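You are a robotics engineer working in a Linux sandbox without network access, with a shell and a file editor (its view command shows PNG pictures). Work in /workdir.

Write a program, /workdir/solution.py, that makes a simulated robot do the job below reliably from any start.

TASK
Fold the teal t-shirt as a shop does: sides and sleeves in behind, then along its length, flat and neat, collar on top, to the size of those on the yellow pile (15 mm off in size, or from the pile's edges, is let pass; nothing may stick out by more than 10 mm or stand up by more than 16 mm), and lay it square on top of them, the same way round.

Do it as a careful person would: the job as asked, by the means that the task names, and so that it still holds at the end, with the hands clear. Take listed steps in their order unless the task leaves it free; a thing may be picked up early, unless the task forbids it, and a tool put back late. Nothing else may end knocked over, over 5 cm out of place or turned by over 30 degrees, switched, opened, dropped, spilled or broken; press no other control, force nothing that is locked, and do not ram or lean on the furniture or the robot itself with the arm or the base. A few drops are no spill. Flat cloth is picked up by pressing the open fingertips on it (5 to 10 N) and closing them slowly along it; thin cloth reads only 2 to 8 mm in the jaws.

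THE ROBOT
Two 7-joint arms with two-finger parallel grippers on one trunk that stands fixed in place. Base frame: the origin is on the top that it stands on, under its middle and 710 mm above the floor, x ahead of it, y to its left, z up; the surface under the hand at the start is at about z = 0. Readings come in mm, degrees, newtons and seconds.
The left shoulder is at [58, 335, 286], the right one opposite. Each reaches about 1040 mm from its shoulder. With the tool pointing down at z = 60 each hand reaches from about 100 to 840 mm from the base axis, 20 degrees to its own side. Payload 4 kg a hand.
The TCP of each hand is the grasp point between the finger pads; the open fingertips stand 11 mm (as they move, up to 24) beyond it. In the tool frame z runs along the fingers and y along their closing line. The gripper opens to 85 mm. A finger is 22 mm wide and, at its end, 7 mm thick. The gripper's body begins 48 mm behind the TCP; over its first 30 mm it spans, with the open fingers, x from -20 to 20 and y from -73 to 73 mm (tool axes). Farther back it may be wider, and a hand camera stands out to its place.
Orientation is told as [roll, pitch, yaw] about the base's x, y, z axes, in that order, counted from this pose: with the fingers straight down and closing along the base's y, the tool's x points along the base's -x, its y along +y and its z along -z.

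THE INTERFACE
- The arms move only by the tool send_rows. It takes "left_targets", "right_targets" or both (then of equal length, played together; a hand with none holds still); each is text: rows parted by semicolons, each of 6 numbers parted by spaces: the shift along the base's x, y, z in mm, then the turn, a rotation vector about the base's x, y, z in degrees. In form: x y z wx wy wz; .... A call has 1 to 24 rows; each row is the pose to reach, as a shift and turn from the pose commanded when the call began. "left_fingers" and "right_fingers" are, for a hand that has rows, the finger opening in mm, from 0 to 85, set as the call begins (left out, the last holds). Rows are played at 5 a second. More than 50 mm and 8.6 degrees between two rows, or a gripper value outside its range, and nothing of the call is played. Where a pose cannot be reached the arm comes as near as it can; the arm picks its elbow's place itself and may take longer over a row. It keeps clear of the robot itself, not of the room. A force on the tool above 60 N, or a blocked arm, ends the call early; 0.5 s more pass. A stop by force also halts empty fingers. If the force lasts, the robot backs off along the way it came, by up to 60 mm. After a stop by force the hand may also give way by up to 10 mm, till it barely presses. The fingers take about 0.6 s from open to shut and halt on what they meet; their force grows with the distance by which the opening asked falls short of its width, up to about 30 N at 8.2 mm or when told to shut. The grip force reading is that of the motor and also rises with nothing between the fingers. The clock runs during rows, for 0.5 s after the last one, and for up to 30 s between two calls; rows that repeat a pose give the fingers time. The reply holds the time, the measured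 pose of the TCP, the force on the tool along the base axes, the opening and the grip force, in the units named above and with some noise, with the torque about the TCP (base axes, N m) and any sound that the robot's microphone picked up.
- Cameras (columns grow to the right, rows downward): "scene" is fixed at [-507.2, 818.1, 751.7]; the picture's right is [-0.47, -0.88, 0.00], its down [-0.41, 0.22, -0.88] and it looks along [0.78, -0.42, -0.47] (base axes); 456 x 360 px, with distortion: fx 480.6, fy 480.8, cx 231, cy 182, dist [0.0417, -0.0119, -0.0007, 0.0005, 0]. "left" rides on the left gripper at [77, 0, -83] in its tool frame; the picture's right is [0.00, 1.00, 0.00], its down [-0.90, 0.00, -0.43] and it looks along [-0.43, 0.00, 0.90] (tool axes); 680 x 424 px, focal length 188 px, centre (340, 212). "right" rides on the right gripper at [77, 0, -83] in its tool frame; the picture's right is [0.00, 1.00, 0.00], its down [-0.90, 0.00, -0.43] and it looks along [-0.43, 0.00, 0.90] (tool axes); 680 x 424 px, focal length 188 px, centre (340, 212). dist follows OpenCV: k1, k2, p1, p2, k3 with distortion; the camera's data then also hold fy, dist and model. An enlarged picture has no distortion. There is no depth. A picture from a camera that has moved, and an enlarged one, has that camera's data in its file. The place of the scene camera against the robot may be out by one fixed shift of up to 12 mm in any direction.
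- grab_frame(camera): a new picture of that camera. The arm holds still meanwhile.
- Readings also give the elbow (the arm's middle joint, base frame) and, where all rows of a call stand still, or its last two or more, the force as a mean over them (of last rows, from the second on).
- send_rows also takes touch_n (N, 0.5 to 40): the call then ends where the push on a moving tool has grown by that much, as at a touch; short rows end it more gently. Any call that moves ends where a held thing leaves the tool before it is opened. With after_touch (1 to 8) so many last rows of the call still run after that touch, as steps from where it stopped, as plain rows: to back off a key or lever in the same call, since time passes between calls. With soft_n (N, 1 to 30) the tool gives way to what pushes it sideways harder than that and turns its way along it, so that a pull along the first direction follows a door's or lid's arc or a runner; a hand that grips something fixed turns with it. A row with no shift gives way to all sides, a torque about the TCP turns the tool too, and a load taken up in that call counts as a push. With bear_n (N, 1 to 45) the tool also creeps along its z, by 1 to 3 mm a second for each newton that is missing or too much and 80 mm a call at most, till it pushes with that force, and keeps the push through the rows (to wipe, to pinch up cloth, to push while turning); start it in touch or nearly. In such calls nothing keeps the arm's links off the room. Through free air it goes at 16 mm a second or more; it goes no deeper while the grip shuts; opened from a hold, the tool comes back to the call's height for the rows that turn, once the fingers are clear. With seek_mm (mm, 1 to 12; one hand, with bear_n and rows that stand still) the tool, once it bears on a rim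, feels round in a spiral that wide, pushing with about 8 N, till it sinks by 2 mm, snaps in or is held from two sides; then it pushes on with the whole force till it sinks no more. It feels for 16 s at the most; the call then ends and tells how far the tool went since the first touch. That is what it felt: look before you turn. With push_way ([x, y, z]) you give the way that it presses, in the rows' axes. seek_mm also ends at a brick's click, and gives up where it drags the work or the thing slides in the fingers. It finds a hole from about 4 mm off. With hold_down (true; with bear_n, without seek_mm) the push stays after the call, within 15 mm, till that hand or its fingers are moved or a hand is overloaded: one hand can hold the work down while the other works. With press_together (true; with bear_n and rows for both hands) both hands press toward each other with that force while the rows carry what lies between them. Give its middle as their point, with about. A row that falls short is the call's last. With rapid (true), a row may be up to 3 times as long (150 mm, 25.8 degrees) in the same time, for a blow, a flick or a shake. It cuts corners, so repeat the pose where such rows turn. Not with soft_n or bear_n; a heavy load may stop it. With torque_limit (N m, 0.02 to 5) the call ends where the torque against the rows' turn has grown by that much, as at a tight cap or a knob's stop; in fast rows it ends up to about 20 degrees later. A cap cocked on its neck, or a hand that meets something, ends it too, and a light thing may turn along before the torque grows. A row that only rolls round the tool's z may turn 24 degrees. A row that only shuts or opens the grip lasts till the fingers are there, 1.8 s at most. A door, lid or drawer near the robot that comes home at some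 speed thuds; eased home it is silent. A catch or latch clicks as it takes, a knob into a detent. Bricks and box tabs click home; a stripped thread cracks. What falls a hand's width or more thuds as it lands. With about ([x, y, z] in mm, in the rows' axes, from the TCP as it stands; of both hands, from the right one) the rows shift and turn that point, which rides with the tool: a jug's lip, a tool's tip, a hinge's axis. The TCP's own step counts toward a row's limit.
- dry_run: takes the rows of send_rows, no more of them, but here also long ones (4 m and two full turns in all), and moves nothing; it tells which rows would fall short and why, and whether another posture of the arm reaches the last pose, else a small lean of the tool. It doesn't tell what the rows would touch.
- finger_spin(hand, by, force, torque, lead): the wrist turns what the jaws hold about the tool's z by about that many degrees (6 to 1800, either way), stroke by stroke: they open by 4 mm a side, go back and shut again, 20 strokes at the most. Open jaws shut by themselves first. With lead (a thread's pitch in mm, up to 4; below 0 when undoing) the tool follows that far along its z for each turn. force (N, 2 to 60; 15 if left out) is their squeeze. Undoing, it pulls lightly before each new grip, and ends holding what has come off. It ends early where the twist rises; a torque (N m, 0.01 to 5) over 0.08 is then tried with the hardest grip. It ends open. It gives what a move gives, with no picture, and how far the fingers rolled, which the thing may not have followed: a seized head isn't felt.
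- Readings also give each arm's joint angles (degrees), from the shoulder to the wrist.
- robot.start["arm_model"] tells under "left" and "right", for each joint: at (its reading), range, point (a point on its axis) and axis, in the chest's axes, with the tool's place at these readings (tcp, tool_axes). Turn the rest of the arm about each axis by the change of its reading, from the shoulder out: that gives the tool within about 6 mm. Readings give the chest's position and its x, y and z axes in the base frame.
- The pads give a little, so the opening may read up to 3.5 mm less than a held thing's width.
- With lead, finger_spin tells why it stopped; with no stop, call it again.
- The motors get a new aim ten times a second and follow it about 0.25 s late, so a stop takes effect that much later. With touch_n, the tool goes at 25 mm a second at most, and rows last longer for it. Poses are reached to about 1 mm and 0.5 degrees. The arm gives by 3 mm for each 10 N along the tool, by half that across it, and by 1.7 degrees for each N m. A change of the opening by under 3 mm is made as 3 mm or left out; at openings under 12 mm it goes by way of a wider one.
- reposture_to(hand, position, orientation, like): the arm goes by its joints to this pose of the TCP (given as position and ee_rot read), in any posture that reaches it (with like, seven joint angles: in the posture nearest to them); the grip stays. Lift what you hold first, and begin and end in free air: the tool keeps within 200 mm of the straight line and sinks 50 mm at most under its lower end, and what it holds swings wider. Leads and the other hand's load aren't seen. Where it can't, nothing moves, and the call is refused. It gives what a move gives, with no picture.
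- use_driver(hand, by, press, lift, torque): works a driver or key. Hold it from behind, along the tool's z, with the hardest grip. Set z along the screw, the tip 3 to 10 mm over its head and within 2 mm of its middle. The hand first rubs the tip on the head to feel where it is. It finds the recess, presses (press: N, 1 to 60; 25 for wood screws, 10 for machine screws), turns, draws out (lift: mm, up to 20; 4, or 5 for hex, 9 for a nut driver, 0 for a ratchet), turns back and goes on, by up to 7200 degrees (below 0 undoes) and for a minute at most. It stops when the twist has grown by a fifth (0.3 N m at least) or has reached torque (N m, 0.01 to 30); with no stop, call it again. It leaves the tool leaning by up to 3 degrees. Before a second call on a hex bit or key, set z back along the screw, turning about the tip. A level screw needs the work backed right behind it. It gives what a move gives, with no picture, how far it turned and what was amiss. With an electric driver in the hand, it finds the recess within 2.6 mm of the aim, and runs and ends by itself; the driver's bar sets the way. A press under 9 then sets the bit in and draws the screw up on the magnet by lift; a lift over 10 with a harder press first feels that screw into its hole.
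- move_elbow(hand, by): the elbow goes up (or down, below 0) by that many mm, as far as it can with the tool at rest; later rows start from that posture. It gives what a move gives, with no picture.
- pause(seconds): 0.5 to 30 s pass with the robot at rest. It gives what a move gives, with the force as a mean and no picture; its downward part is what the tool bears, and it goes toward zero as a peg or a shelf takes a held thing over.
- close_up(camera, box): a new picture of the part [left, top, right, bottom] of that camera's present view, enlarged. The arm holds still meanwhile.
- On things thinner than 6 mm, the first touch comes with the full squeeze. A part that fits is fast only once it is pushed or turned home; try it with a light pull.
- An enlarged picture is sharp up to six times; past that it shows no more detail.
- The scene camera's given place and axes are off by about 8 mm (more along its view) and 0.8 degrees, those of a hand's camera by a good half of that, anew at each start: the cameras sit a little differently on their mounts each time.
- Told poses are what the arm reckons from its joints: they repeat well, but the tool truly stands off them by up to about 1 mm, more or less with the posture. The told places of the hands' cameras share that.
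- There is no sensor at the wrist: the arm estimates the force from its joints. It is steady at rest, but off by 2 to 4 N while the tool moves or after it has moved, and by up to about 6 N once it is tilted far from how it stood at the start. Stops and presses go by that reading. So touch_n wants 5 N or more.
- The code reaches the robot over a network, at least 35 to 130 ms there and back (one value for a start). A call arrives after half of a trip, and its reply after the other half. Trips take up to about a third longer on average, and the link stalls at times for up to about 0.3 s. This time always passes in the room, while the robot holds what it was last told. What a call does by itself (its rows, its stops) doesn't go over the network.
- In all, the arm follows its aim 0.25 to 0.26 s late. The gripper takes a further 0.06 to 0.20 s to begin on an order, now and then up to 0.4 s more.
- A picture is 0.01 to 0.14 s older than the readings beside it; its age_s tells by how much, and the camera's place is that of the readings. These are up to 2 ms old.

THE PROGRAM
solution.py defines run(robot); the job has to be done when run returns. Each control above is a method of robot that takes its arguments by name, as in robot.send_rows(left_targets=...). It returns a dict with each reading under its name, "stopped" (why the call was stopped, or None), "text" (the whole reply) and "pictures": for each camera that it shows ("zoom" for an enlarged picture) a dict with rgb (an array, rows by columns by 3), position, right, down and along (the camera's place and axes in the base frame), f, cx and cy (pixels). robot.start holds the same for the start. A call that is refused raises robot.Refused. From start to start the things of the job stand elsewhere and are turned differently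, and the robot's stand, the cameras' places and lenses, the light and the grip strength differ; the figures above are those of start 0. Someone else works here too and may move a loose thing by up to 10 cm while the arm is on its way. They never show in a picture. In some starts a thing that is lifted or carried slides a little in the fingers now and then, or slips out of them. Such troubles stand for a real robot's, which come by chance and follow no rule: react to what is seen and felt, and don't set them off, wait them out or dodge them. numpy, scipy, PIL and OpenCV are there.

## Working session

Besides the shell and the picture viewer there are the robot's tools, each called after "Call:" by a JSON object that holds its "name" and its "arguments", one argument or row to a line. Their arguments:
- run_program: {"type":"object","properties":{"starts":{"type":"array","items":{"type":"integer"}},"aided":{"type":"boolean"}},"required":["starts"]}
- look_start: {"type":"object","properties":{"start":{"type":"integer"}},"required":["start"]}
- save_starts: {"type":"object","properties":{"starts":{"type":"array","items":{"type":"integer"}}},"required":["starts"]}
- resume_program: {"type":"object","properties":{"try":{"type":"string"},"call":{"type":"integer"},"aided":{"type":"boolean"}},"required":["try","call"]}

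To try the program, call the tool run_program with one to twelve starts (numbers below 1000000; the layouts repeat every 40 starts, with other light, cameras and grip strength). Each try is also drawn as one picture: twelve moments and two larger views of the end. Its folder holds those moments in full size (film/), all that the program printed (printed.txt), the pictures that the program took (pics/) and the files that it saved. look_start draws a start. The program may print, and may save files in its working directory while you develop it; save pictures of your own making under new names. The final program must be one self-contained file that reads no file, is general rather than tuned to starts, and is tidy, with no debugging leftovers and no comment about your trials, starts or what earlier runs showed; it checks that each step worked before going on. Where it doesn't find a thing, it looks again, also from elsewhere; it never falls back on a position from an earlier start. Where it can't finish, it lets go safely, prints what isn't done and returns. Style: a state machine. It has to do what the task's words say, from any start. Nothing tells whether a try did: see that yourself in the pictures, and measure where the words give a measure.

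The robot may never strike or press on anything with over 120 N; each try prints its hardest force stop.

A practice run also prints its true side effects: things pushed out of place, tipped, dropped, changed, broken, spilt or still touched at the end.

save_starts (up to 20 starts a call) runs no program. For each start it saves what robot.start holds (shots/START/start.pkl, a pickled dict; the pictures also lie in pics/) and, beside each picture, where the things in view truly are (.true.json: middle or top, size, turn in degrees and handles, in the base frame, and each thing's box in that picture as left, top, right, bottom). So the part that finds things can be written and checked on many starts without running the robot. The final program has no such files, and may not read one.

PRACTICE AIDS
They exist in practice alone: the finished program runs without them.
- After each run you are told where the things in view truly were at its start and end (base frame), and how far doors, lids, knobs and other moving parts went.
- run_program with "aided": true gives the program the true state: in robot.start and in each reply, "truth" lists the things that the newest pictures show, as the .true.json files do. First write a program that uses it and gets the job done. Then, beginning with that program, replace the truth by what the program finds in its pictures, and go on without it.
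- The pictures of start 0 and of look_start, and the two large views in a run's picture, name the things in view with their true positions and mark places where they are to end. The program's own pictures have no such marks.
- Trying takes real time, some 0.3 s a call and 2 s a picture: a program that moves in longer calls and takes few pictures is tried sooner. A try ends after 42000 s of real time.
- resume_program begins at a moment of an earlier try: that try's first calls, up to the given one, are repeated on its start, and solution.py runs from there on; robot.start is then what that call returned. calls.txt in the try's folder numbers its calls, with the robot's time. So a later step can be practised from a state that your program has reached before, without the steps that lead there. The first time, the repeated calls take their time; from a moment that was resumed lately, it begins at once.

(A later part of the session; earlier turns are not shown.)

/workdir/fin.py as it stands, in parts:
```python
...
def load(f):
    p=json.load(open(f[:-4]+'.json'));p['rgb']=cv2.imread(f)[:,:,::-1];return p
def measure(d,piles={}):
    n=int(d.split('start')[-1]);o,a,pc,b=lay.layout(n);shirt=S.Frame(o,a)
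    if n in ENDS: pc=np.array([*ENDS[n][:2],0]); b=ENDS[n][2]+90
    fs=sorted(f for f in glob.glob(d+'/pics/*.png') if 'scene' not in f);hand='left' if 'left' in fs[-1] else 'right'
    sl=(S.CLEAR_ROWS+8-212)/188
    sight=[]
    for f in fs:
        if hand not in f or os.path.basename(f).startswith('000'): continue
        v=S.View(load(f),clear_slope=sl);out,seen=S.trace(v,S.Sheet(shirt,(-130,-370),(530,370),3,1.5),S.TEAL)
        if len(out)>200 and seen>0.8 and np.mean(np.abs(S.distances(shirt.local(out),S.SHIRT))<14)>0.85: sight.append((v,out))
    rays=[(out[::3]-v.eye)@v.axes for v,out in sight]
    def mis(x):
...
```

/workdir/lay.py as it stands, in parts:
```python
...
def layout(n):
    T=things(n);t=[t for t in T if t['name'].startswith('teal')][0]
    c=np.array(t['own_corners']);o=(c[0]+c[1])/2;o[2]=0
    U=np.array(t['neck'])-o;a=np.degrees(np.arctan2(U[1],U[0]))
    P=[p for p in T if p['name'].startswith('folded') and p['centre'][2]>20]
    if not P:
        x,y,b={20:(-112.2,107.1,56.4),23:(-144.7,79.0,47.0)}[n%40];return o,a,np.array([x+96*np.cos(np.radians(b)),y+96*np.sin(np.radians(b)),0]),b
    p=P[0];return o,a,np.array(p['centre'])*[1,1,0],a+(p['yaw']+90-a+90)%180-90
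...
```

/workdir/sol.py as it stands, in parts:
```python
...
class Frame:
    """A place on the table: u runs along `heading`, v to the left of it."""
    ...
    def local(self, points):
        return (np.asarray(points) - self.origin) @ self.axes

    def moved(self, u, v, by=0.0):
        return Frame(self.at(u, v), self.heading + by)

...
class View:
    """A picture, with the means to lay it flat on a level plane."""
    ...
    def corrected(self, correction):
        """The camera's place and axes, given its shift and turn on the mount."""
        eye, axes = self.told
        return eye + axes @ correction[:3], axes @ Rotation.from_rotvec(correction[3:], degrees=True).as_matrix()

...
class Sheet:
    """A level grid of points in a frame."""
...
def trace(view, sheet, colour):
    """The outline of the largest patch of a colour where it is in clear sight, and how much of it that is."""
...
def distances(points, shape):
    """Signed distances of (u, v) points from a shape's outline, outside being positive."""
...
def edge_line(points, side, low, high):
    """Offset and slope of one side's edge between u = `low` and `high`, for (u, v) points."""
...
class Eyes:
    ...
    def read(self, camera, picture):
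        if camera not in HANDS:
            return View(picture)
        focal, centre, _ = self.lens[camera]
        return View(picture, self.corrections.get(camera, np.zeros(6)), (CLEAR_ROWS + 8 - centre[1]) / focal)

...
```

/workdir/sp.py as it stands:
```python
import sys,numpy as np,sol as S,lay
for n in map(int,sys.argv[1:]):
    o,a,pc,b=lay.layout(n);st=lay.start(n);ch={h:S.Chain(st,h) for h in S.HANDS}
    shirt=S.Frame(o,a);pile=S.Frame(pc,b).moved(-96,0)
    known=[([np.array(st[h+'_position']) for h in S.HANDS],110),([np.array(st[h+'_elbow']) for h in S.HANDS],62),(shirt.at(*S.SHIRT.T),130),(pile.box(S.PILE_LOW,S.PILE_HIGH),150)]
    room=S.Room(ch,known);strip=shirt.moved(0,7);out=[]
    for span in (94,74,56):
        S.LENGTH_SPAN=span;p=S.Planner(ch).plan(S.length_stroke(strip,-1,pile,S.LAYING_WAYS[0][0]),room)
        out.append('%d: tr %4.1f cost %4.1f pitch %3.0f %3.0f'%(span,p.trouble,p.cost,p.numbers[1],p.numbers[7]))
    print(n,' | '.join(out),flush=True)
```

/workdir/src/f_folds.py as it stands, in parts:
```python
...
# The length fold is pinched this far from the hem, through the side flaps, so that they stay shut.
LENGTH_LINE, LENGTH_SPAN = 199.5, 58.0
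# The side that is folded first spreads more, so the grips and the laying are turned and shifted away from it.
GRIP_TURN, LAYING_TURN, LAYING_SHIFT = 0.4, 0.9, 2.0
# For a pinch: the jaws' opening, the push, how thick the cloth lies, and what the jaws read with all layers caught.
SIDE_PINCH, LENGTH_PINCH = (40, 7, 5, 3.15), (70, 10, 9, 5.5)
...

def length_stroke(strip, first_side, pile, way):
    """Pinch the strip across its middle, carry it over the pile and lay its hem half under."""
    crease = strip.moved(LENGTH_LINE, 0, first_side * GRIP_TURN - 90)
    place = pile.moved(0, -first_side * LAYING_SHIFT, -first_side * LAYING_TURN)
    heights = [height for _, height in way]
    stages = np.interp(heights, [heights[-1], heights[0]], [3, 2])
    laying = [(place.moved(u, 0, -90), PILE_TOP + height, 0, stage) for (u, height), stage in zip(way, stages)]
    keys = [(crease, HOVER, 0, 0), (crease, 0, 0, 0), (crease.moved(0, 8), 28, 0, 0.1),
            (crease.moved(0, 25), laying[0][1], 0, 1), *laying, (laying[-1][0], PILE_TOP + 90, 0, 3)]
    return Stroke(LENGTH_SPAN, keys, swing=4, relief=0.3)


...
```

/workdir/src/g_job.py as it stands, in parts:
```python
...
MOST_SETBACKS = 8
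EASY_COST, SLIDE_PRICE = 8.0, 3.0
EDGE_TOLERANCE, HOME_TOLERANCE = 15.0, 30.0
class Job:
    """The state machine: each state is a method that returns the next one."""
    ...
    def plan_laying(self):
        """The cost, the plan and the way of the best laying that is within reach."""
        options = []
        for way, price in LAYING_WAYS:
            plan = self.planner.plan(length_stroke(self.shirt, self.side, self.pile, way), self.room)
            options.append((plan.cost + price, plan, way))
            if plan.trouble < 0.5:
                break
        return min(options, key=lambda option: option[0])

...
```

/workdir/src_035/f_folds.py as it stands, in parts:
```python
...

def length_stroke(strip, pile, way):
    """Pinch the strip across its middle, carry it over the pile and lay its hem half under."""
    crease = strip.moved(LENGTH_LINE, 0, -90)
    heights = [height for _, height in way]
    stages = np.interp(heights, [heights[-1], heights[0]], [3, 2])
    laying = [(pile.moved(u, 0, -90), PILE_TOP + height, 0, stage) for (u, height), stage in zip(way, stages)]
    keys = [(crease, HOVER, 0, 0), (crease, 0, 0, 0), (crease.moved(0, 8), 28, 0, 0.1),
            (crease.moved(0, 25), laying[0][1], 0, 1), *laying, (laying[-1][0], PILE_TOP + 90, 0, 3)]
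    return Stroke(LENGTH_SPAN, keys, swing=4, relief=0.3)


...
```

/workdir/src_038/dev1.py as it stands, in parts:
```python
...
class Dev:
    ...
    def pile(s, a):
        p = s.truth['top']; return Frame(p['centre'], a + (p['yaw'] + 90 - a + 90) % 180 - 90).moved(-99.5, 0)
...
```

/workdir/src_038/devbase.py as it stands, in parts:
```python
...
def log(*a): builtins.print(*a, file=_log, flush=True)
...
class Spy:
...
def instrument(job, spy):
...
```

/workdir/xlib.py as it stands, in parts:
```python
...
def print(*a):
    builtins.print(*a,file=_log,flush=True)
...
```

```bash
cd /workdir; python - <<'E'
p='src/f_folds.py';s=open(p).read()
s=s.replace("LENGTH_LINE, LENGTH_SPAN = 199.5, 58.0","LENGTH_LINE, LENGTH_SPAN = 199.5, 56.0")
s=s.replace("""# The side that is folded first spreads more, so the grips and the laying are turned and shifted away from it.
GRIP_TURN, LAYING_TURN, LAYING_SHIFT = 0.4, 0.9, 2.0
""","""LAYING_TURN = 1.0  # The pile's edges stand turned by this much against the frame that is fitted to its rim.
""")
s=s.replace("def length_stroke(strip, first_side, pile, way):","def length_stroke(strip, pile, way):")
s=s.replace("""    crease = strip.moved(LENGTH_LINE, 0, first_side * GRIP_TURN - 90)
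    place = pile.moved(0, -first_side * LAYING_SHIFT, -first_side * LAYING_TURN)
""","""    crease, place = strip.moved(LENGTH_LINE, 0, -90), pile.moved(0, 0, LAYING_TURN)
""")
open(p,'w').write(s)
p='src/g_job.py';s=open(p).read()
s=s.replace("length_stroke(self.shirt, self.side, ","length_stroke(self.shirt, ")
open(p,'w').write(s)
E
grep -n length_stroke src/*.py *.py | grep -v '^sol'
./build.sh g_job.py; cp solution.py sol.py; sed -i 's/length_stroke(strip,-1,pile/length_stroke(strip,pile/; s/(94,74,56)/(94,56)/' sp.py
(python sp.py $(seq 0 19) > tmp/sp1.txt &  python sp.py $(seq 20 39) > tmp/sp2.txt; wait); cat tmp/sp1.txt tmp/sp2.txt
```

```text
src/dev1.py:94:    d.stroke('length', length_stroke(g, un - 201, 140, pf, 41, way), 40, 30, touch=9, peek=(3, 4))
src/dev2.py:2:    global LENGTH_SPAN, LENGTH_OPENING, LENGTH_FORCE, length_stroke
src/dev2.py:6:    old = length_stroke
src/dev2.py:7:    def length_stroke(*a):
src/dev3.py:40:    s = length_stroke(job.shirt.moved(397 - half, 0), job.pile); s.splay = splay
src/dev5.py:36:    stroke = length_stroke(job.shirt, job.pile, way)
src/dev5.py:59:        stroke = length_stroke(job.shirt, job.pile, LAYING_WAYS[0][0]); stroke.span += ds
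src/f_folds.py:48:def length_stroke(strip, pile, way):
src/g_job.py:270:            plan = self.planner.plan(length_stroke(self.shirt, self.pile, way), self.room)
src/g_job.py:287:            self.pile, stroke = pile, length_stroke(self.shirt, pile, way)
src/g_job.py:347:                length_stroke(self.shirt, pile, LAYING_WAYS[0][0]),
rp.py:18:        p=P.plan(length_stroke(shirt,pile,LAYING_WAYS[0][0]),room)
sp.py:8:        S.LENGTH_SPAN=span;p=S.Planner(ch).plan(S.length_stroke(strip,-1,pile,S.LAYING_WAYS[0][0]),room)
t.py:9:        pl=j.planner.plan(length_stroke(shirt,pile),j.room);out.append('%s: %.1f/%.1f'%(k,pl.trouble,pl.cost))
tp2.py:10:        r=P.plan(length_stroke(line,pl),room);return '%.1f[%s]'%(r.cost,' '.join('%.0f'%x for x in r.numbers[[1,5,7,8,10,11]])),r.cost
0 94: tr  0.0 cost  5.2 pitch  -2  37 | 56: tr  0.0 cost  6.8 pitch -13  44
1 94: tr  0.0 cost  1.3 pitch -10  15 | 56: tr  0.0 cost  3.0 pitch -16  26
2 94: tr  0.0 cost  3.5 pitch -11  31 | 56: tr  0.0 cost  4.1 pitch -13  30
3 94: tr  0.0 cost  7.7 pitch  -3  44 | 56: tr  0.0 cost  9.5 pitch  -6  51
4 94: tr  0.1 cost  5.6 pitch  -3  38 | 56: tr  0.0 cost  6.5 pitch  -4  39
5 94: tr  0.0 cost  1.7 pitch  -5  21 | 56: tr  0.0 cost  2.8 pitch -17  25
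6 94: tr 30.3 cost 45.9 pitch  -4  45 | 56: tr 39.6 cost 57.1 pitch -13  48
7 94: tr  0.0 cost 11.5 pitch   1  52 | 56: tr  0.0 cost 16.5 pitch  -6  53
8 94: tr  0.0 cost  1.7 pitch -11  14 | 56: tr  0.0 cost  3.2 pitch -20  22
9 94: tr  0.0 cost  1.6 pitch  -4  21 | 56: tr  0.0 cost  2.7 pitch -14  28
10 94: tr  0.0 cost  1.4 pitch  -8  17 | 56: tr  0.0 cost  2.5 pitch -18  24
11 94: tr  0.0 cost  2.0 pitch  -6  19 | 56: tr  0.0 cost  3.0 pitch -14  28
12 94: tr  0.0 cost  1.5 pitch  19  -6 | 56: tr  0.0 cost  3.3 pitch  32 -10
13 94: tr  0.0 cost  3.9 pitch -11  30 | 56: tr  0.0 cost  6.0 pitch -22  36
14 94: tr  0.0 cost  2.6 pitch  -0  25 | 56: tr  0.0 cost  3.4 pitch -11  32
15 94: tr  0.0 cost 10.5 pitch  -1  29 | 56: tr  0.0 cost 12.6 pitch -11  31
16 94: tr  0.0 cost  5.9 pitch  -2  40 | 56: tr  0.0 cost  7.4 pitch -11  46
17 94: tr  0.0 cost 12.7 pitch  -7  51 | 56: tr  0.0 cost 16.9 pitch  -5  53
18 94: tr  0.0 cost  1.8 pitch  19  -6 | 56: tr  0.0 cost  3.7 pitch  26 -16
19 94: tr  0.0 cost  1.3 pitch -14  12 | 56: tr  0.0 cost  3.0 pitch -25  17
20 94: tr 26.1 cost 34.2 pitch -15  27 | 56: tr 34.2 cost 47.5 pitch -20  27
21 94: tr  0.0 cost  1.7 pitch -13  12 | 56: tr  0.0 cost  3.7 pitch -26  17
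22 94: tr  0.0 cost  4.5 pitch -17  26 | 56: tr  0.0 cost  6.7 pitch -13  31
23 94: tr  0.6 cost 11.5 pitch -15  27 | 56: tr  3.2 cost 18.9 pitch -20  38
24 94: tr 36.6 cost 58.1 pitch  17  49 | 56: tr 44.3 cost 68.4 pitch -30  44
25 94: tr  0.0 cost  1.3 pitch  17  -8 | 56: tr  0.0 cost  2.8 pitch  25 -17
26 94: tr  0.0 cost  5.4 pitch  -9  32 | 56: tr  0.0 cost  6.1 pitch -10  33
27 94: tr  0.0 cost  2.7 pitch   1  29 | 56: tr  0.0 cost  3.6 pitch -10  32
28 94: tr  0.0 cost  0.9 pitch  13 -12 | 56: tr  0.0 cost  2.4 pitch  21 -21
29 94: tr  0.0 cost  1.0 pitch  15 -10 | 56: tr  0.0 cost  2.3 pitch  21 -21
30 94: tr  0.0 cost  4.6 pitch   1  37 | 56: tr  0.0 cost  5.4 pitch  -3  39
31 94: tr  0.0 cost 10.5 pitch   1  33 | 56: tr  0.1 cost 12.7 pitch  -5  37
32 94: tr  0.0 cost  0.9 pitch -13  12 | 56: tr  0.0 cost  2.5 pitch  20 -22
33 94: tr 14.7 cost 31.4 pitch   2  47 | 56: tr 26.4 cost 43.6 pitch  -8  38
34 94: tr  0.0 cost  1.4 pitch -12  14 | 56: tr  0.0 cost  2.6 pitch -21  21
35 94: tr  0.0 cost  4.1 pitch -18  25 | 56: tr  0.0 cost  5.3 pitch -11  32
36 94: tr  0.0 cost  5.8 pitch -17  26 | 56: tr  0.1 cost  7.5 pitch -22  36
37 94: tr  0.0 cost  3.1 pitch  26   0 | 56: tr  0.0 cost  5.8 pitch  38  -4
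38 94: tr  0.0 cost  5.2 pitch -21  22 | 56: tr  0.0 cost  7.8 pitch -29  30
39 94: tr  0.0 cost  8.3 pitch   1  47 | 56: tr  0.0 cost  9.9 pitch  -5  53
```

```bash
cd /workdir; sed -i 's/^EASY_COST, SLIDE_PRICE = 8.0, 3.0/EASY_COST, SLIDE_PRICE = 9.0, 3.0/' src/g_job.py
cat > src/dev8.py <<'E'
MOST_SETBACKS = 3
def run(robot):
    spy = Spy(robot); job = Job(spy); instrument(job, spy); log('VARIANT', LENGTH_SPAN)
    job.run()
E
./build.sh g_job.py devbase.py dev8.py; cat mall.sh; timeout 500 ./mall.sh 1 3; python msum.py 1 3
```

```text
#!/bin/bash
printf '%s\n' "$@" | xargs -P2 -I{} sh -c 'OMP_NUM_THREADS=1 V=1 timeout 900 python mock1.py {} 2>&1 | grep -v "^     \|^rows\|^post\|^   T\|^  shirt" > tmp/o{}.txt'
1 | 0.0 0.0 | 0.0 | 3.1 .. 3.1   cpu 52 t 175 23 
3 | 0.8 0.7 | 0.7 | 9.6 0.1 25.2 0.6 .. 3.1 slide ["Not done: the folded shirt is 16 mm off the pile's outline."] cpu 163 t 197 25 
```

Call:
{"name": "run_program", "arguments": {
  "starts": [2161,2162,2168,2172,2181,2187,2160,2163,2173,2182,2198,2199],
  "aided": true
}}

```text
start 2161: the program ran to its end; ended at 245 s after 99 calls; force stops 0; side effects: none; picture: runs/044_start2161/film.png
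truly, at the start (base frame, mm): teal t-shirt middle [319.0, -3.0, 2.0], its own corners (two of the hem, then the upper outer ends) [[118.0, 153.0, 2.0], [109.0, -148.0, 3.0], [413.0, -236.0, 3.0], [427.0, 224.0, 3.0]], the middle of its top edge [499.0, -9.0, 2.0], 100% lying open; folded yellow t-shirt middle [266.0, 372.0, 30.0], turned -114.0 degrees; folded yellow t-shirt middle [258.0, 378.0, 10.0], turned -116.0 degrees; yellow shampoo bar box middle [330.0, -343.0, 15.0], turned -93.0 degrees; purple scalp oil box middle [410.0, -410.0, 17.0], turned -88.0 degrees; green curl butter jar middle [240.0, -350.0, 21.0], turned -97.0 degrees
truly, at the end (base frame, mm): teal t-shirt middle [262.0, 378.0, 53.0], its own corners (two of the hem, then the upper outer ends) [[357.0, 376.0, 52.0], [346.0, 321.0, 50.0], [310.0, 390.0, 55.0], [274.0, 333.0, 54.0]], the middle of its top edge [348.0, 343.0, 48.0], 27% lying open; folded yellow t-shirt middle [266.0, 372.0, 30.0], turned -114.0 degrees; folded yellow t-shirt middle [258.0, 378.0, 10.0], turned -116.0 degrees
The teal shirt lies folded on the yellow pile, within 4 mm of its outline.

start 2162: the program ran to its end; ended at 247 s after 93 calls; force stops 0; side effects: none; picture: runs/044_start2162/film.png
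truly, at the start (base frame, mm): teal t-shirt middle [380.0, 240.0, 2.0], its own corners (two of the hem, then the upper outer ends) [[165.0, 376.0, 2.0], [186.0, 76.0, 3.0], [497.0, 17.0, 3.0], [465.0, 477.0, 3.0]], the middle of its top edge [560.0, 253.0, 2.0], 100% lying open; yellow shampoo bar box middle [330.0, -143.0, 15.0], turned -93.0 degrees; folded yellow t-shirt middle [192.0, 534.0, 30.0], turned -88.0 degrees; green curl butter jar middle [240.0, -150.0, 21.0], turned -97.0 degrees; folded yellow t-shirt middle [186.0, 539.0, 10.0], turned -91.0 degrees; purple scalp oil box middle [410.0, -210.0, 17.0], turned -88.0 degrees; silver edge balm tin middle [310.0, -235.0, 14.0], turned -81.0 degrees; pink hair mask jar middle [220.0, -235.0, 21.0], turned -86.0 degrees
truly, at the end (base frame, mm): teal t-shirt middle [182.0, 537.0, 51.0], its own corners (two of the hem, then the upper outer ends) [[274.0, 594.0, 54.0], [276.0, 512.0, 50.0], [231.0, 543.0, 46.0], [229.0, 500.0, 56.0]], the middle of its top edge [280.0, 535.0, 48.0], 29% lying open; folded yellow t-shirt middle [192.0, 534.0, 30.0], turned -88.0 degrees; folded yellow t-shirt middle [186.0, 539.0, 10.0], turned -91.0 degrees
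truly, parts that move: window handle turns from 0 (shut) to 90 (open) degrees: 0 at the start, 0 to 0 on the way, 0 at the end
The teal shirt lies folded on the yellow pile, within 12 mm of its outline.

start 2168: the program ran to its end; ended at 230 s after 94 calls; force stops 0; side effects: none; picture: runs/044_start2168/film.png
truly, at the start (base frame, mm): teal t-shirt middle [330.0, -10.0, 2.0], its own corners (two of the hem, then the upper outer ends) [[115.0, 126.0, 2.0], [136.0, -174.0, 3.0], [447.0, -233.0, 3.0], [415.0, 227.0, 3.0]], the middle of its top edge [510.0, 3.0, 2.0], 100% lying open; window handle middle [749.0, 56.0, 367.0], turned to 0.0 degrees (shut 0.0, open 90.0); purple scalp oil box middle [360.0, -460.0, 17.0], turned -88.0 degrees; yellow shampoo bar box middle [280.0, -393.0, 15.0], turned -93.0 degrees; folded yellow t-shirt middle [262.0, 332.0, 30.0], turned -77.0 degrees; folded yellow t-shirt middle [255.0, 339.0, 10.0], turned -79.0 degrees; green curl butter jar middle [190.0, -400.0, 21.0], turned -97.0 degrees; silver edge balm tin middle [260.0, -485.0, 14.0], turned -81.0 degrees
truly, at the end (base frame, mm): teal t-shirt middle [251.0, 331.0, 52.0], its own corners (two of the hem, then the upper outer ends) [[341.0, 373.0, 53.0], [357.0, 317.0, 50.0], [264.0, 389.0, 50.0], [293.0, 287.0, 62.0]], the middle of its top edge [345.0, 356.0, 52.0], 27% lying open; folded yellow t-shirt middle [262.0, 332.0, 30.0], turned -77.0 degrees; folded yellow t-shirt middle [255.0, 339.0, 10.0], turned -79.0 degrees
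truly, parts that move: window handle turns from 0 (shut) to 90 (open) degrees: 0 at the start, 0 to 0 on the way, 0 at the end
The teal shirt lies folded on the yellow pile, within 11 mm of its outline.

start 2172: the program ran to its end; ended at 226 s after 93 calls; force stops 0; side effects: none; picture: runs/044_start2172/film.png
truly, at the start (base frame, mm): teal t-shirt middle [240.0, -80.0, 2.0], its own corners (two of the hem, then the upper outer ends) [[376.0, 135.0, 2.0], [76.0, 114.0, 3.0], [18.0, -197.0, 3.0], [477.0, -165.0, 3.0]], the middle of its top edge [253.0, -260.0, 2.0], 100% lying open; window handle middle [306.0, -499.0, 367.0], turned to 0.0 degrees (shut 0.0, open 90.0); folded yellow t-shirt middle [515.0, 85.0, 30.0], turned -165.0 degrees; folded yellow t-shirt middle [522.0, 93.0, 10.0], turned -167.0 degrees
truly, at the end (base frame, mm): teal t-shirt middle [514.0, 95.0, 51.0], its own corners (two of the hem, then the upper outer ends) [[572.0, 12.0, 49.0], [509.0, -7.0, 51.0], [558.0, 78.0, 50.0], [485.0, 41.0, 54.0]], the middle of its top edge [533.0, 2.0, 49.0], 29% lying open; folded yellow t-shirt middle [515.0, 85.0, 30.0], turned -165.0 degrees; folded yellow t-shirt middle [522.0, 93.0, 10.0], turned -167.0 degrees
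truly, parts that move: window handle turns from 0 (shut) to 90 (open) degrees: 0 at the start, 0 to 0 on the way, 0 at the end
The teal shirt lies folded on the yellow pile, within 9 mm of its outline.

start 2181: the program ran to its end; ended at 275 s after 98 calls; force stops 0; side effects: none; picture: runs/044_start2181/film.png
truly, at the start (base frame, mm): teal t-shirt middle [283.0, -58.0, 2.0], its own corners (two of the hem, then the upper outer ends) [[82.0, 98.0, 2.0], [73.0, -203.0, 3.0], [377.0, -291.0, 3.0], [391.0, 169.0, 3.0]], the middle of its top edge [463.0, -64.0, 2.0], 100% lying open; folded yellow t-shirt middle [281.0, 351.0, 30.0], turned -79.0 degrees; folded yellow t-shirt middle [274.0, 358.0, 10.0], turned -82.0 degrees; window handle middle [749.0, 56.0, 367.0], turned to 0.0 degrees (shut 0.0, open 90.0); yellow shampoo bar box middle [280.0, -393.0, 15.0], turned -93.0 degrees; purple scalp oil box middle [360.0, -460.0, 17.0], turned -88.0 degrees; green curl butter jar middle [190.0, -400.0, 21.0], turned -97.0 degrees
truly, at the end (base frame, mm): teal t-shirt middle [272.0, 357.0, 51.0], its own corners (two of the hem, then the upper outer ends) [[331.0, 455.0, 50.0], [363.0, 367.0, 51.0], [324.0, 375.0, 46.0], [327.0, 342.0, 56.0]], the middle of its top edge [367.0, 387.0, 49.0], 30% lying open; folded yellow t-shirt middle [281.0, 351.0, 30.0], turned -79.0 degrees; folded yellow t-shirt middle [274.0, 358.0, 10.0], turned -82.0 degrees
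truly, parts that move: window handle turns from 0 (shut) to 90 (open) degrees: 0 at the start, 0 to 0 on the way, 0 at the end; brown carton left top flap turns from 90 (shut) to 0 (open) degrees: 0 at the start, 0 to 0 on the way, 0 at the end; brown carton left bottom flap turns from 90 (shut) to 0 (open) degrees: 0 at the start, 0 to 0 on the way, 0 at the end; brown carton left wall turns from 90 (shut) to 0 (open) degrees: 2 at the start, 2 to 2 on the way, 2 at the end; brown carton front top flap turns from 90 (shut) to 0 (open) degrees: 0 at the start, 0 to 0 on the way, 0 at the end
Not done: the folded shirt is 21 mm off the pile's outline.

start 2187: the program ran to its end; ended at 267 s after 96 calls; force stops 0; side effects: none; picture: runs/044_start2187/film.png
truly, at the start (base frame, mm): teal t-shirt middle [395.0, 132.0, 2.0], its own corners (two of the hem, then the upper outer ends) [[195.0, 289.0, 2.0], [185.0, -12.0, 2.0], [488.0, -102.0, 3.0], [503.0, 358.0, 3.0]], the middle of its top edge [575.0, 126.0, 2.0], 100% lying open; folded yellow t-shirt middle [291.0, 528.0, 30.0], turned -97.0 degrees; folded yellow t-shirt middle [285.0, 533.0, 10.0], turned -99.0 degrees; yellow shampoo bar box middle [330.0, -193.0, 15.0], turned -93.0 degrees; green curl butter jar middle [240.0, -200.0, 21.0], turned -97.0 degrees; purple scalp oil box middle [410.0, -260.0, 17.0], turned -88.0 degrees; silver edge balm tin middle [310.0, -285.0, 14.0], turned -81.0 degrees
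truly, at the end (base frame, mm): teal t-shirt middle [280.0, 525.0, 51.0], its own corners (two of the hem, then the upper outer ends) [[381.0, 544.0, 55.0], [372.0, 489.0, 52.0], [330.0, 546.0, 50.0], [304.0, 467.0, 54.0]], the middle of its top edge [372.0, 504.0, 52.0], 28% lying open; folded yellow t-shirt middle [291.0, 528.0, 30.0], turned -97.0 degrees; folded yellow t-shirt middle [285.0, 533.0, 10.0], turned -99.0 degrees
truly, parts that move: window handle turns from 0 (shut) to 90 (open) degrees: 0 at the start, 0 to 0 on the way, 0 at the end
The teal shirt lies folded on the yellow pile, within 9 mm of its outline.

start 2160: the program ran to its end; ended at 238 s after 92 calls; force stops 0; side effects: none; picture: runs/044_start2160/film.png
truly, at the start (base frame, mm): teal t-shirt middle [417.0, 241.0, 2.0], its own corners (two of the hem, then the upper outer ends) [[188.0, 353.0, 2.0], [242.0, 56.0, 3.0], [557.0, 32.0, 3.0], [475.0, 485.0, 3.0]], the middle of its top edge [594.0, 273.0, 2.0], 100% lying open; yellow shampoo bar box middle [330.0, -93.0, 15.0], turned -93.0 degrees; green curl butter jar middle [240.0, -100.0, 21.0], turned -97.0 degrees; purple scalp oil box middle [410.0, -160.0, 17.0], turned -88.0 degrees; silver edge balm tin middle [310.0, -185.0, 14.0], turned -81.0 degrees; folded yellow t-shirt middle [234.0, 628.0, 30.0], turned -100.0 degrees; pink hair mask jar middle [220.0, -185.0, 21.0], turned -86.0 degrees; folded yellow t-shirt middle [227.0, 633.0, 10.0], turned -102.0 degrees
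truly, at the end (base frame, mm): teal t-shirt middle [223.0, 629.0, 52.0], its own corners (two of the hem, then the upper outer ends) [[324.0, 652.0, 49.0], [298.0, 574.0, 49.0], [270.0, 643.0, 47.0], [259.0, 581.0, 55.0]], the middle of its top edge [322.0, 614.0, 43.0], 28% lying open; folded yellow t-shirt middle [234.0, 628.0, 30.0], turned -100.0 degrees; folded yellow t-shirt middle [227.0, 633.0, 10.0], turned -102.0 degrees
truly, parts that move: brown carton left bottom flap turns from 90 (shut) to 0 (open) degrees: 0 at the start, 0 to 0 on the way, 0 at the end; brown carton left wall turns from 90 (shut) to 0 (open) degrees: 2 at the start, 2 to 2 on the way, 2 at the end
The teal shirt lies folded on the yellow pile, within 8 mm of its outline.

start 2163: the program ran to its end; ended at 258 s after 99 calls; force stops 0; side effects: none; picture: runs/044_start2163/film.png
truly, at the start (base frame, mm): teal t-shirt middle [380.0, 290.0, 2.0], its own corners (two of the hem, then the upper outer ends) [[165.0, 426.0, 2.0], [186.0, 126.0, 3.0], [497.0, 67.0, 3.0], [465.0, 527.0, 3.0]], the middle of its top edge [560.0, 303.0, 2.0], 100% lying open; yellow shampoo bar box middle [330.0, -93.0, 15.0], turned -93.0 degrees; green curl butter jar middle [240.0, -100.0, 21.0], turned -97.0 degrees; folded yellow t-shirt middle [232.0, 642.0, 30.0], turned -88.0 degrees; purple scalp oil box middle [410.0, -160.0, 17.0], turned -88.0 degrees; folded yellow t-shirt middle [227.0, 646.0, 10.0], turned -90.0 degrees; silver edge balm tin middle [310.0, -185.0, 14.0], turned -81.0 degrees; pink hair mask jar middle [220.0, -185.0, 21.0], turned -86.0 degrees
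truly, at the end (base frame, mm): teal t-shirt middle [224.0, 640.0, 53.0], its own corners (two of the hem, then the upper outer ends) [[321.0, 665.0, 49.0], [316.0, 625.0, 55.0], [260.0, 688.0, 50.0], [248.0, 593.0, 55.0]], the middle of its top edge [320.0, 640.0, 54.0], 25% lying open; folded yellow t-shirt middle [232.0, 642.0, 30.0], turned -87.0 degrees; folded yellow t-shirt middle [227.0, 646.0, 10.0], turned -90.0 degrees
truly, parts that move: window handle turns from 0 (shut) to 90 (open) degrees: 0 at the start, 0 to 0 on the way, 0 at the end
Not done: the folded shirt is 17 mm off the pile's outline.

start 2173: the program ran to its end; ended at 250 s after 100 calls; force stops 0; side effects: none; picture: runs/044_start2173/film.png
truly, at the start (base frame, mm): teal t-shirt middle [334.0, 141.0, 2.0], its own corners (two of the hem, then the upper outer ends) [[120.0, 279.0, 2.0], [138.0, -21.0, 2.0], [448.0, -83.0, 3.0], [421.0, 377.0, 3.0]], the middle of its top edge [514.0, 152.0, 2.0], 100% lying open; folded yellow t-shirt middle [166.0, 530.0, 30.0], turned -89.0 degrees; yellow shampoo bar box middle [280.0, -193.0, 15.0], turned -93.0 degrees; folded yellow t-shirt middle [161.0, 534.0, 10.0], turned -92.0 degrees; window handle middle [749.0, 256.0, 367.0], turned to 0.0 degrees (shut 0.0, open 90.0); green curl butter jar middle [190.0, -200.0, 21.0], turned -97.0 degrees; purple scalp oil box middle [360.0, -260.0, 17.0], turned -88.0 degrees
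truly, at the end (base frame, mm): teal t-shirt middle [159.0, 529.0, 52.0], its own corners (two of the hem, then the upper outer ends) [[262.0, 563.0, 56.0], [251.0, 494.0, 49.0], [190.0, 579.0, 50.0], [187.0, 478.0, 54.0]], the middle of its top edge [254.0, 534.0, 48.0], 26% lying open; folded yellow t-shirt middle [166.0, 530.0, 30.0], turned -89.0 degrees; folded yellow t-shirt middle [161.0, 534.0, 10.0], turned -92.0 degrees
truly, parts that move: window handle turns from 0 (shut) to 90 (open) degrees: 0 at the start, 0 to 0 on the way, 0 at the end
The teal shirt lies folded on the yellow pile, within 9 mm of its outline.

start 2182: the program ran to its end; ended at 253 s after 96 calls; force stops 0; side effects: none; picture: runs/044_start2182/film.png
truly, at the start (base frame, mm): teal t-shirt middle [400.0, 190.0, 2.0], its own corners (two of the hem, then the upper outer ends) [[174.0, 307.0, 2.0], [221.0, 9.0, 3.0], [535.0, -22.0, 3.0], [464.0, 433.0, 3.0]], the middle of its top edge [578.0, 217.0, 2.0], 100% lying open; folded yellow t-shirt middle [194.0, 557.0, 30.0], turned -116.0 degrees; folded yellow t-shirt middle [186.0, 563.0, 10.0], turned -119.0 degrees; yellow shampoo bar box middle [330.0, -143.0, 15.0], turned -93.0 degrees; green curl butter jar middle [240.0, -150.0, 21.0], turned -97.0 degrees; purple scalp oil box middle [410.0, -210.0, 17.0], turned -88.0 degrees; silver edge balm tin middle [310.0, -235.0, 14.0], turned -81.0 degrees
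truly, at the end (base frame, mm): teal t-shirt middle [186.0, 557.0, 51.0], its own corners (two of the hem, then the upper outer ends) [[287.0, 543.0, 49.0], [223.0, 437.0, 50.0], [230.0, 519.0, 51.0], [212.0, 516.0, 53.0]], the middle of its top edge [278.0, 525.0, 53.0], 30% lying open; folded yellow t-shirt middle [194.0, 557.0, 30.0], turned -116.0 degrees; folded yellow t-shirt middle [186.0, 563.0, 10.0], turned -119.0 degrees
truly, parts that move: window handle turns from 0 (shut) to 90 (open) degrees: 0 at the start, 0 to 0 on the way, 0 at the end
Not done: the folded shirt is 23 mm off the pile's outline.

start 2198: the program ran to its end; ended at 246 s after 95 calls; force stops 0; side effects: none; picture: runs/044_start2198/film.png
truly, at the start (base frame, mm): teal t-shirt middle [360.0, 199.0, 2.0], its own corners (two of the hem, then the upper outer ends) [[134.0, 315.0, 2.0], [181.0, 18.0, 2.0], [495.0, -13.0, 3.0], [424.0, 442.0, 3.0]], the middle of its top edge [538.0, 227.0, 2.0], 100% lying open; yellow shampoo bar box middle [330.0, -143.0, 15.0], turned -93.0 degrees; green curl butter jar middle [240.0, -150.0, 21.0], turned -97.0 degrees; purple scalp oil box middle [410.0, -210.0, 17.0], turned -88.0 degrees; silver edge balm tin middle [310.0, -235.0, 14.0], turned -81.0 degrees; folded yellow t-shirt middle [168.0, 534.0, 30.0], turned -114.0 degrees; pink hair mask jar middle [220.0, -235.0, 21.0], turned -86.0 degrees; folded yellow t-shirt middle [160.0, 540.0, 10.0], turned -116.0 degrees
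truly, at the end (base frame, mm): teal t-shirt middle [157.0, 537.0, 52.0], its own corners (two of the hem, then the upper outer ends) [[264.0, 560.0, 48.0], [232.0, 467.0, 47.0], [179.0, 527.0, 53.0], [171.0, 481.0, 55.0]], the middle of its top edge [247.0, 499.0, 44.0], 29% lying open; folded yellow t-shirt middle [168.0, 534.0, 30.0], turned -114.0 degrees; folded yellow t-shirt middle [160.0, 540.0, 10.0], turned -116.0 degrees
The teal shirt lies folded on the yellow pile, within 11 mm of its outline.

start 2199: the program ran to its end; ended at 270 s after 93 calls; force stops 0; side effects: none; picture: runs/044_start2199/film.png
truly, at the start (base frame, mm): teal t-shirt middle [395.0, 282.0, 2.0], its own corners (two of the hem, then the upper outer ends) [[165.0, 391.0, 2.0], [222.0, 96.0, 3.0], [537.0, 75.0, 3.0], [451.0, 527.0, 3.0]], the middle of its top edge [572.0, 315.0, 2.0], 100% lying open; yellow shampoo bar box middle [330.0, -43.0, 15.0], turned -93.0 degrees; purple scalp oil box middle [410.0, -110.0, 17.0], turned -88.0 degrees; green curl butter jar middle [240.0, -50.0, 21.0], turned -97.0 degrees; silver edge balm tin middle [310.0, -135.0, 14.0], turned -81.0 degrees; pink hair mask jar middle [220.0, -135.0, 21.0], turned -86.0 degrees; folded yellow t-shirt middle [253.0, 681.0, 30.0], turned -100.0 degrees; folded yellow t-shirt middle [246.0, 687.0, 10.0], turned -102.0 degrees; brown carton left top flap middle [395.0, -290.0, 10.0], turned to 0.0 degrees (shut 90.0, open 0.0); brown carton left wall middle [310.0, -290.0, 10.0], turned to 2.0 degrees (shut 90.0, open 0.0); brown carton left bottom flap middle [225.0, -290.0, 10.0], turned to 0.0 degrees (shut 90.0, open 0.0); brown carton front top flap middle [399.0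, -320.0, 4.0], turned to 0.0 degrees (shut 90.0, open 0.0); brown carton middle [310.0, -320.0, 4.0], turned -90.0 degrees
truly, at the end (base frame, mm): teal t-shirt middle [241.0, 683.0, 52.0], its own corners (two of the hem, then the upper outer ends) [[341.0, 686.0, 47.0], [321.0, 642.0, 49.0], [291.0, 708.0, 51.0], [255.0, 621.0, 56.0]], the middle of its top edge [336.0, 662.0, 48.0], 27% lying open; folded yellow t-shirt middle [253.0, 681.0, 30.0], turned -100.0 degrees; folded yellow t-shirt middle [246.0, 687.0, 10.0], turned -102.0 degrees
truly, parts that move: brown carton left top flap turns from 90 (shut) to 0 (open) degrees: 0 at the start, 0 to 0 on the way, 0 at the end; brown carton left wall turns from 90 (shut) to 0 (open) degrees: 2 at the start, 2 to 2 on the way, 2 at the end; brown carton left bottom flap turns from 90 (shut) to 0 (open) degrees: 0 at the start, 0 to 0 on the way, 0 at the end; brown carton front top flap turns from 90 (shut) to 0 (open) degrees: 0 at the start, 0 to 0 on the way, 0 at the end; window handle turns from 0 (shut) to 90 (open) degrees: 0 at the start, 0 to 0 on the way, 0 at the end
The teal shirt lies folded on the yellow pile, within 7 mm of its outline.
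```

```bash
cd /workdir; python fin2.py '044*'; for d in runs/044*; do echo $d $(grep -A2 '^shut' $d/log.txt | grep -o 'op [0-9.]*' | cut -c4- | tr '\n' ' ') $(grep edge_line $d/log.txt | tr -d ' ' | cut -c10-) $(grep 'plan fold_onto' $d/log.txt | head -1| grep -o '\[.*'); done
```

```text
     crease collar right left dwid | w0 wmid flare | hemL hemR slvR slvL neck | top
56.0
2160     2     4     2     6     8   163   177    25    40   -41    21   -41     2    74 6.8/7.2
2161    -1     4    -4     2    -2   157   175    21    42   -13    35   -32     8    74 7.5/7.2
2162    -2     6    -3    12     9   160   178    29    59   -23     9   -34    -0    70 6.9/8.5
2163    -2     5    -7   -10   -17   150   160    13    23   -17    48   -46    -2    70 7.5/8.1
2168     2     2   -10    -1   -11   153   164    16    22   -36    55   -51     5    72 8.1/8.1
2172     1     3     3     6     9   163   180    26    39   -26    42   -38    -1    69 8.0/7.2
2173    -0     2    -8    -1    -9   155   170    16    35   -34    51   -50     6    73 7.3/6.6
2181     8    14    -5    18    13   163   188    30    94     1    16   -17    20    69 8.7/6.0
2182     2     0    16     7    23   173   189    30    31   -92   -16   -27    11    76 6.0/6.9
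2187     4    -2     9    -6     3   153   176    30    29   -27    25   -57   -12    69 8.2/7.4
2198     5     2    -5    11     6   159   177    27    63   -35    -1   -46     1    71 6.9/7.6
2199     3     4     3    -5    -2   155   168    23    22   -25    34   -58    -2    68 8.0/8.4
mean   1.4   3.8  -0.7   3.3   2.5 158.7 175.2  23.8  41.7 -30.6  26.7 -41.4   3.0  71.2
sd     2.7   3.6   7.3   7.9  10.8   6.0   8.3   5.8  20.1  21.6  21.0  11.9   7.7   2.4
runs/044_start2160 3.6 3.2 4.4 3.6 6.8 7.2 (-1,[-79.7,-84.3]) (1,[79.9,83.9]) [-11, -14, 1, 1, 1, 4, 2, 43, 7, -3, 7, -19, 5, -1]
runs/044_start2161 3.6 4.0 4.0 3.2 7.5 7.2 (-1,[-68.2,-81.6]) (1,[80.0,79.8]) [-5, -18, -1, 2, 0, 1, 36, 24, 0, 6, -3, -6, 11, -5]
runs/044_start2162 3.7 3.9 3.9 4.4 6.9 8.5 (-1,[-81.1,-86.3]) (1,[82.0,83.0]) [-8, -11, 1, 2, 0, -5, 7, 31, 5, -5, 12, -20, 6, 8]
runs/044_start2163 2.9 3.6 3.6 3.6 3.6 3.9 7.5 8.1 (-1,[-79.9,-81.2]) (1,[68.1,66.4]) [-8, -8, 0, 3, -2, 0, 14, 50, 11, -1, 21, -3, -4, 5]
runs/044_start2168 4.8 5.1 5.1 5.1 8.1 8.1 (-1,[-79.7,-80.9]) (1,[71.4,76.4]) [-6, -21, -1, 3, 3, -19, 9, 21, 1, -1, 2, -2, 5, -5]
runs/044_start2172 3.2 4.4 3.6 3.6 8.0 7.2 (-1,[-83.5,-82.9]) (1,[81.7,82.5]) [-19, 31, 1, 2, 10, 2, -8, -11, 1, 1, -4, -10, 4, 0]
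runs/044_start2173 3.5 3.1 3.5 3.5 4.9 3.8 7.3 6.6 (-1,[-71.5,-75.8]) (1,[79.6,81.0]) [-12, -22, 2, -1, -3, 6, 1, 36, 2, 5, -1, -25, 4, -2]
runs/044_start2181 3.6 4.8 4.5 4.8 8.7 6.0 (-1,[-78.7,-82.9]) (1,[79.1,82.2]) [10, -38, 10, -1, 8, -10, 9, 4, 9, 2, 19, 0, -15, -5]
runs/044_start2182 3.9 3.7 3.7 3.9 6.0 6.9 (-1,[-94.6,-90.7]) (1,[80.7,82.1]) [-2, -13, -2, -11, 5, -1, 32, 28, 2, 4, -18, -37, -1, -3]
runs/044_start2187 4.3 4.3 3.9 3.9 8.2 7.4 (-1,[-79.4,-81.1]) (1,[70.7,77.5]) [3, -9, 1, -1, 0, 2, 7, 33, 5, 2, 9, -4, -2, 3]
runs/044_start2198 4.3 4.1 4.3 4.1 6.9 7.6 (-1,[-78.0,-80.9]) (1,[77.9,80.8]) [-18, -31, 1, 5, -1, -3, -3, 27, 2, -2, -3, -39, -4, -1]
runs/044_start2199 4.8 3.6 4.8 4.0 8.0 8.4 (-1,[-80.9,-79.7]) (1,[81.4,79.0]) [-10, -6, 2, 2, -2, 2, -6, 51, 13, -5, 10, -22, 2, 9]
```

View /workdir/tmp/m.png

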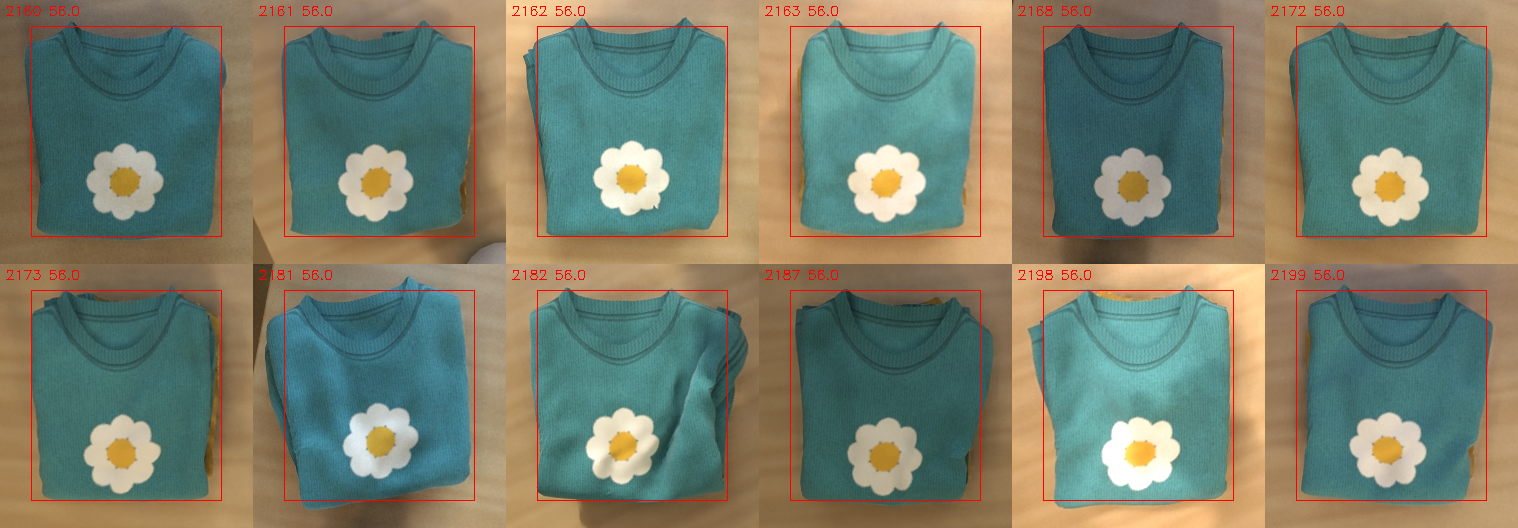

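```bash
cd /workdir; grep -H "^FIRST_LINE\|^LENGTH_LINE\|^SIDE_PINCH" src_0{28,35,36,38}/f_folds.py
cat > sw.py <<'E'
# strip widths (hem, shoulder) against packet size, from the pictures of any run; camera calibrated on the true flat shirt
import sys,glob,json,cv2,numpy as np,os,pickle
from scipy import optimize
import sol as S, lay
from fin import load
sl=(S.CLEAR_ROWS+8-212)/188
def one(d):
    n=int(d.split('start')[-1]);o,a,pc,b=lay.layout(n);shirt=S.Frame(o,a)
    fs=sorted(f for f in glob.glob(d+'/pics/*.png') if ('left' in f or 'right' in f) and 'zoom' not in f and not os.path.basename(f).startswith('000'))
    P={f:load(f) for f in fs};fs=[f for f in fs if P[f]['rgb'].shape[:2]==(424,680) and abs(P[f]['f']-188)<15]
    corr={};strip=None
    for hand in S.HANDS:
        sight=[]
        for f in fs:
            if hand not in f: continue
            v=S.View(P[f],clear_slope=sl);out,seen=S.trace(v,S.Sheet(shirt,(-130,-370),(530,370),3,2),S.TEAL)
            if len(out)>150 and seen>0.8 and np.mean(np.abs(S.distances(shirt.local(out),S.SHIRT))<14)>0.85: sight.append((v,out))
        rays=[(out[::3]-v.eye)@v.axes for v,out in sight]
        def mis(x):
            e=[x/[3,3,3,.3,.3,.3]]
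            for (v,out),own in zip(sight,rays):
                eye,ax=v.corrected(x);w=own@ax.T;Q=eye+w*(3-eye[2])/w[:,2:]
                e.append(.4*S.distances(shirt.local(Q),S.SHIRT))
            return np.concatenate(e)
        corr[hand]=optimize.least_squares(mis,np.full(6,.01),loss='soft_l1').x
    V=lambda f:S.View(P[f],corr['left' if 'left' in f else 'right'],sl)
    for f in fs:
        out,seen=S.trace(V(f),S.Sheet(shirt,(-200,-420),(600,420),9,1.5),S.TEAL)
        if len(out)<100 or seen<.85: continue
        Q=shirt.local(out)
        if np.ptp(Q[:,0])>370 and np.ptp(Q[:,1])<215:
            e=[S.edge_line(Q,s,20,350)@[[1,1],[22,345]] for s in (-1,1)];strip=e[1]-e[0];break
    pile=S.Frame(pc,b);out,seen=S.trace(V(fs[-1]),S.Sheet(pile,(-250,-250),(250,250),54,1),S.TEAL);Q=pile.local(out)[:,:2]
    c=Q[(Q[:,0]<Q[:,0].min()+20)&(np.abs(Q[:,1]-Q[:,1].mean())<55)]
    return [n,*(strip if strip is not None else (np.nan,)*2),np.ptp(Q[:,1])-180,np.ptp(Q[np.abs(Q[:,0]-Q[:,0].min()-30)<4,1])]
for g in sys.argv[1:]:
    R=[]
    for d in sorted(glob.glob('runs/'+g+'*')):
        try: R.append(one(d))
        except Exception as e: print(d,repr(e))
    R=np.array(R);np.save('tmp/sw%s.npy'%g,R);np.set_printoptions(suppress=True,precision=0)
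    print(g);print(R[np.argsort(R[:,2])].T);np.set_printoptions(precision=1);print(np.nanmean(R,0)[1:],np.nanstd(R,0)[1:])
E
ls runs/037_start2064/pics | head -40; (python sw.py 034 035 036 > tmp/a.txt & python sw.py 037 038 044 > tmp/b.txt; wait); cat tmp/a.txt tmp/b.txt
```

```text
src_028/f_folds.py:FIRST_LINE, SECOND_LINE = np.array([69.5, 71.0]), np.array([77.5, 77.0])
src_028/f_folds.py:LENGTH_LINE, LENGTH_SPAN = 199.5, 94.0
src_028/f_folds.py:SIDE_PINCH, LENGTH_PINCH = (30, 7, 5), (52, 10, 9)
src_035/f_folds.py:FIRST_LINE, SECOND_LINE = np.array([69.5, 71.0]), np.array([77.5, 77.0])
src_035/f_folds.py:LENGTH_LINE, LENGTH_SPAN = 199.5, 94.0
src_035/f_folds.py:SIDE_PINCH, LENGTH_PINCH = (30, 7, 5), (70, 10, 9)
src_036/f_folds.py:FIRST_LINE, SECOND_LINE = np.array([69.5, 71.0]), np.array([77.5, 77.0])
src_036/f_folds.py:LENGTH_LINE, LENGTH_SPAN = 199.5, 94.0
src_036/f_folds.py:SIDE_PINCH, LENGTH_PINCH = (30, 7, 5), (70, 10, 9)
src_038/f_folds.py:FIRST_LINE, SECOND_LINE = np.array([69.5, 71.0]), np.array([78.0, 77.5])
src_038/f_folds.py:LENGTH_LINE, LENGTH_SPAN = 199.5, 94.0
src_038/f_folds.py:SIDE_PINCH, LENGTH_PINCH = (30, 7, 5), (70, 10, 9)
000_left.json
000_left.png
000_right.json
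000_right.png
000_scene.json
000_scene.png
002_left.json
002_left.png
006_left.json
006_left.png
009_left.json
009_left.png
015_left.json
015_left.png
016_right.json
016_right.png
031_left.json
031_left.png
038_left.json
038_left.png
039_right.json
039_right.png
055_left.json
055_left.png
058_left.json
058_left.png
067_left.json
067_left.png
072_left.json
072_left.png
073_right.json
073_right.png
082_left.json
082_left.png
083_right.json
083_right.png
120_left.json
120_left.png
130_left.json
130_left.png
034
[[1100. 1095. 1091. 1099. 1104. 1103. 1113. 1117. 1086. 1111. 1092. 1080.]
 [ 148.  142.  148.  150.  147.  155.  143.  151.  142.  150.  148.  155.]
 [ 144.  149.  150.  151.  153.  153.  153.  154.  154.  154.  155.  164.]
 [ -14.  -11.   -3.    0.   -5.   -9.   19.   -1.    7.   -6.    0.    6.]
 [ 147.  151.  150.  153.  150.  154.  150.  156.  149.  157.  154.  162.]]
[148.3 152.9  -1.4 152.8] [4.2 4.6 8.6 4. ]
035
[[1149. 1139. 1153. 1151. 1143. 1132. 1126. 1123. 1135. 1127. 1140. 1180.]
 [ 152.  152.  148.  154.  151.  147.  148.  153.  144.  148.  150.  151.]
 [ 151.  151.  151.  153.  154.  154.  154.  155.  156.  156.  157.  160.]
 [  -6.   -5.   -3.    1.    6.    4.    5.    1.    1.   -3.    1.   -1.]
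 [ 153.  154.  157.  156.  153.  151.  154.  157.  158.  153.  153.  159.]]
[149.8 154.3   0.1 154.8] [2.9 2.6 3.7 2.4]
036
[[2027. 2010. 2009. 2018. 2025. 2005. 2001. 2008. 2002. 2017. 2021. 2016.]
 [ 137.  150.  147.  150.  146.  150.  149.  153.  142.  142.  154.  143.]
 [ 148.  152.  152.  152.  152.  153.  153.  154.  154.  154.  156.  156.]
 [ -15.  -10.   14.    0.    0.    1.    4.   -3.   -4.   -1.  -13.   -4.]
 [ 145.  153.  155.  154.  151.  156.  158.  154.  149.  147.  156.  151.]]
[146.7 153.   -2.6 152.4] [4.7 2.  7.5 3.8]
037
[[2071. 2052. 2076. 2063. 2078. 2064. 2060. 2073. 2044. 2055. 2066. 2046.]
 [ 150.  149.  147.  154.  143.  144.  153.  150.  147.  151.  153.  159.]
 [ 153.  154.  154.  155.  156.  156.  156.  158.  160.  162.  162.  163.]
 [  -7.    7.    7.    8.   12.   15.    0.    3.   10.    4.    8.   13.]
 [ 153.  157.  154.  153.  152.  152.  159.  158.  159.  163.  158.  165.]]
[150.2 157.4   6.7 156.9] [4.2 3.5 5.8 4.1]
038
[[2081. 2107. 2098. 2121. 2138. 2092. 2147. 2129. 2089. 2125. 2085. 2132.]
 [ 148.  152.  143.  148.  153.  150.  146.  149.  152.  149.  147.  150.]
 [ 148.  151.  152.  153.  154.  154.  156.  157.  157.  157.  160.  161.]
 [ -17.  -14.  -16.    4.   -3.  -15.   -3.    5.   -3.  -14.   -7.   14.]
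 [ 146.  154.  143.  155.  153.  155.  151.  154.  156.  152.  157.  157.]]
[148.7 155.   -5.7 152.8] [2.7 3.5 9.5 4.1]
044
[[2163. 2173. 2168. 2199. 2187. 2161. 2198. 2172. 2181. 2160. 2162. 2182.]
 [ 148.  151.  151.  162.  151.  149.  157.  166.  159.  160.  164.  176.]
 [ 148.  157.  158.  159.  159.  162.  162.  165.  166.  168.  169.  173.]
 [ -15.   -9.  -11.    1.    4.   -2.    7.    9.   13.    9.    9.   22.]
 [ 149.  154.  153.  156.  155.  157.  159.  163.  162.  164.  161.  173.]]
[157.7 162.1   3.1 158.8] [ 7.9  6.5 10.3  6.1]
```

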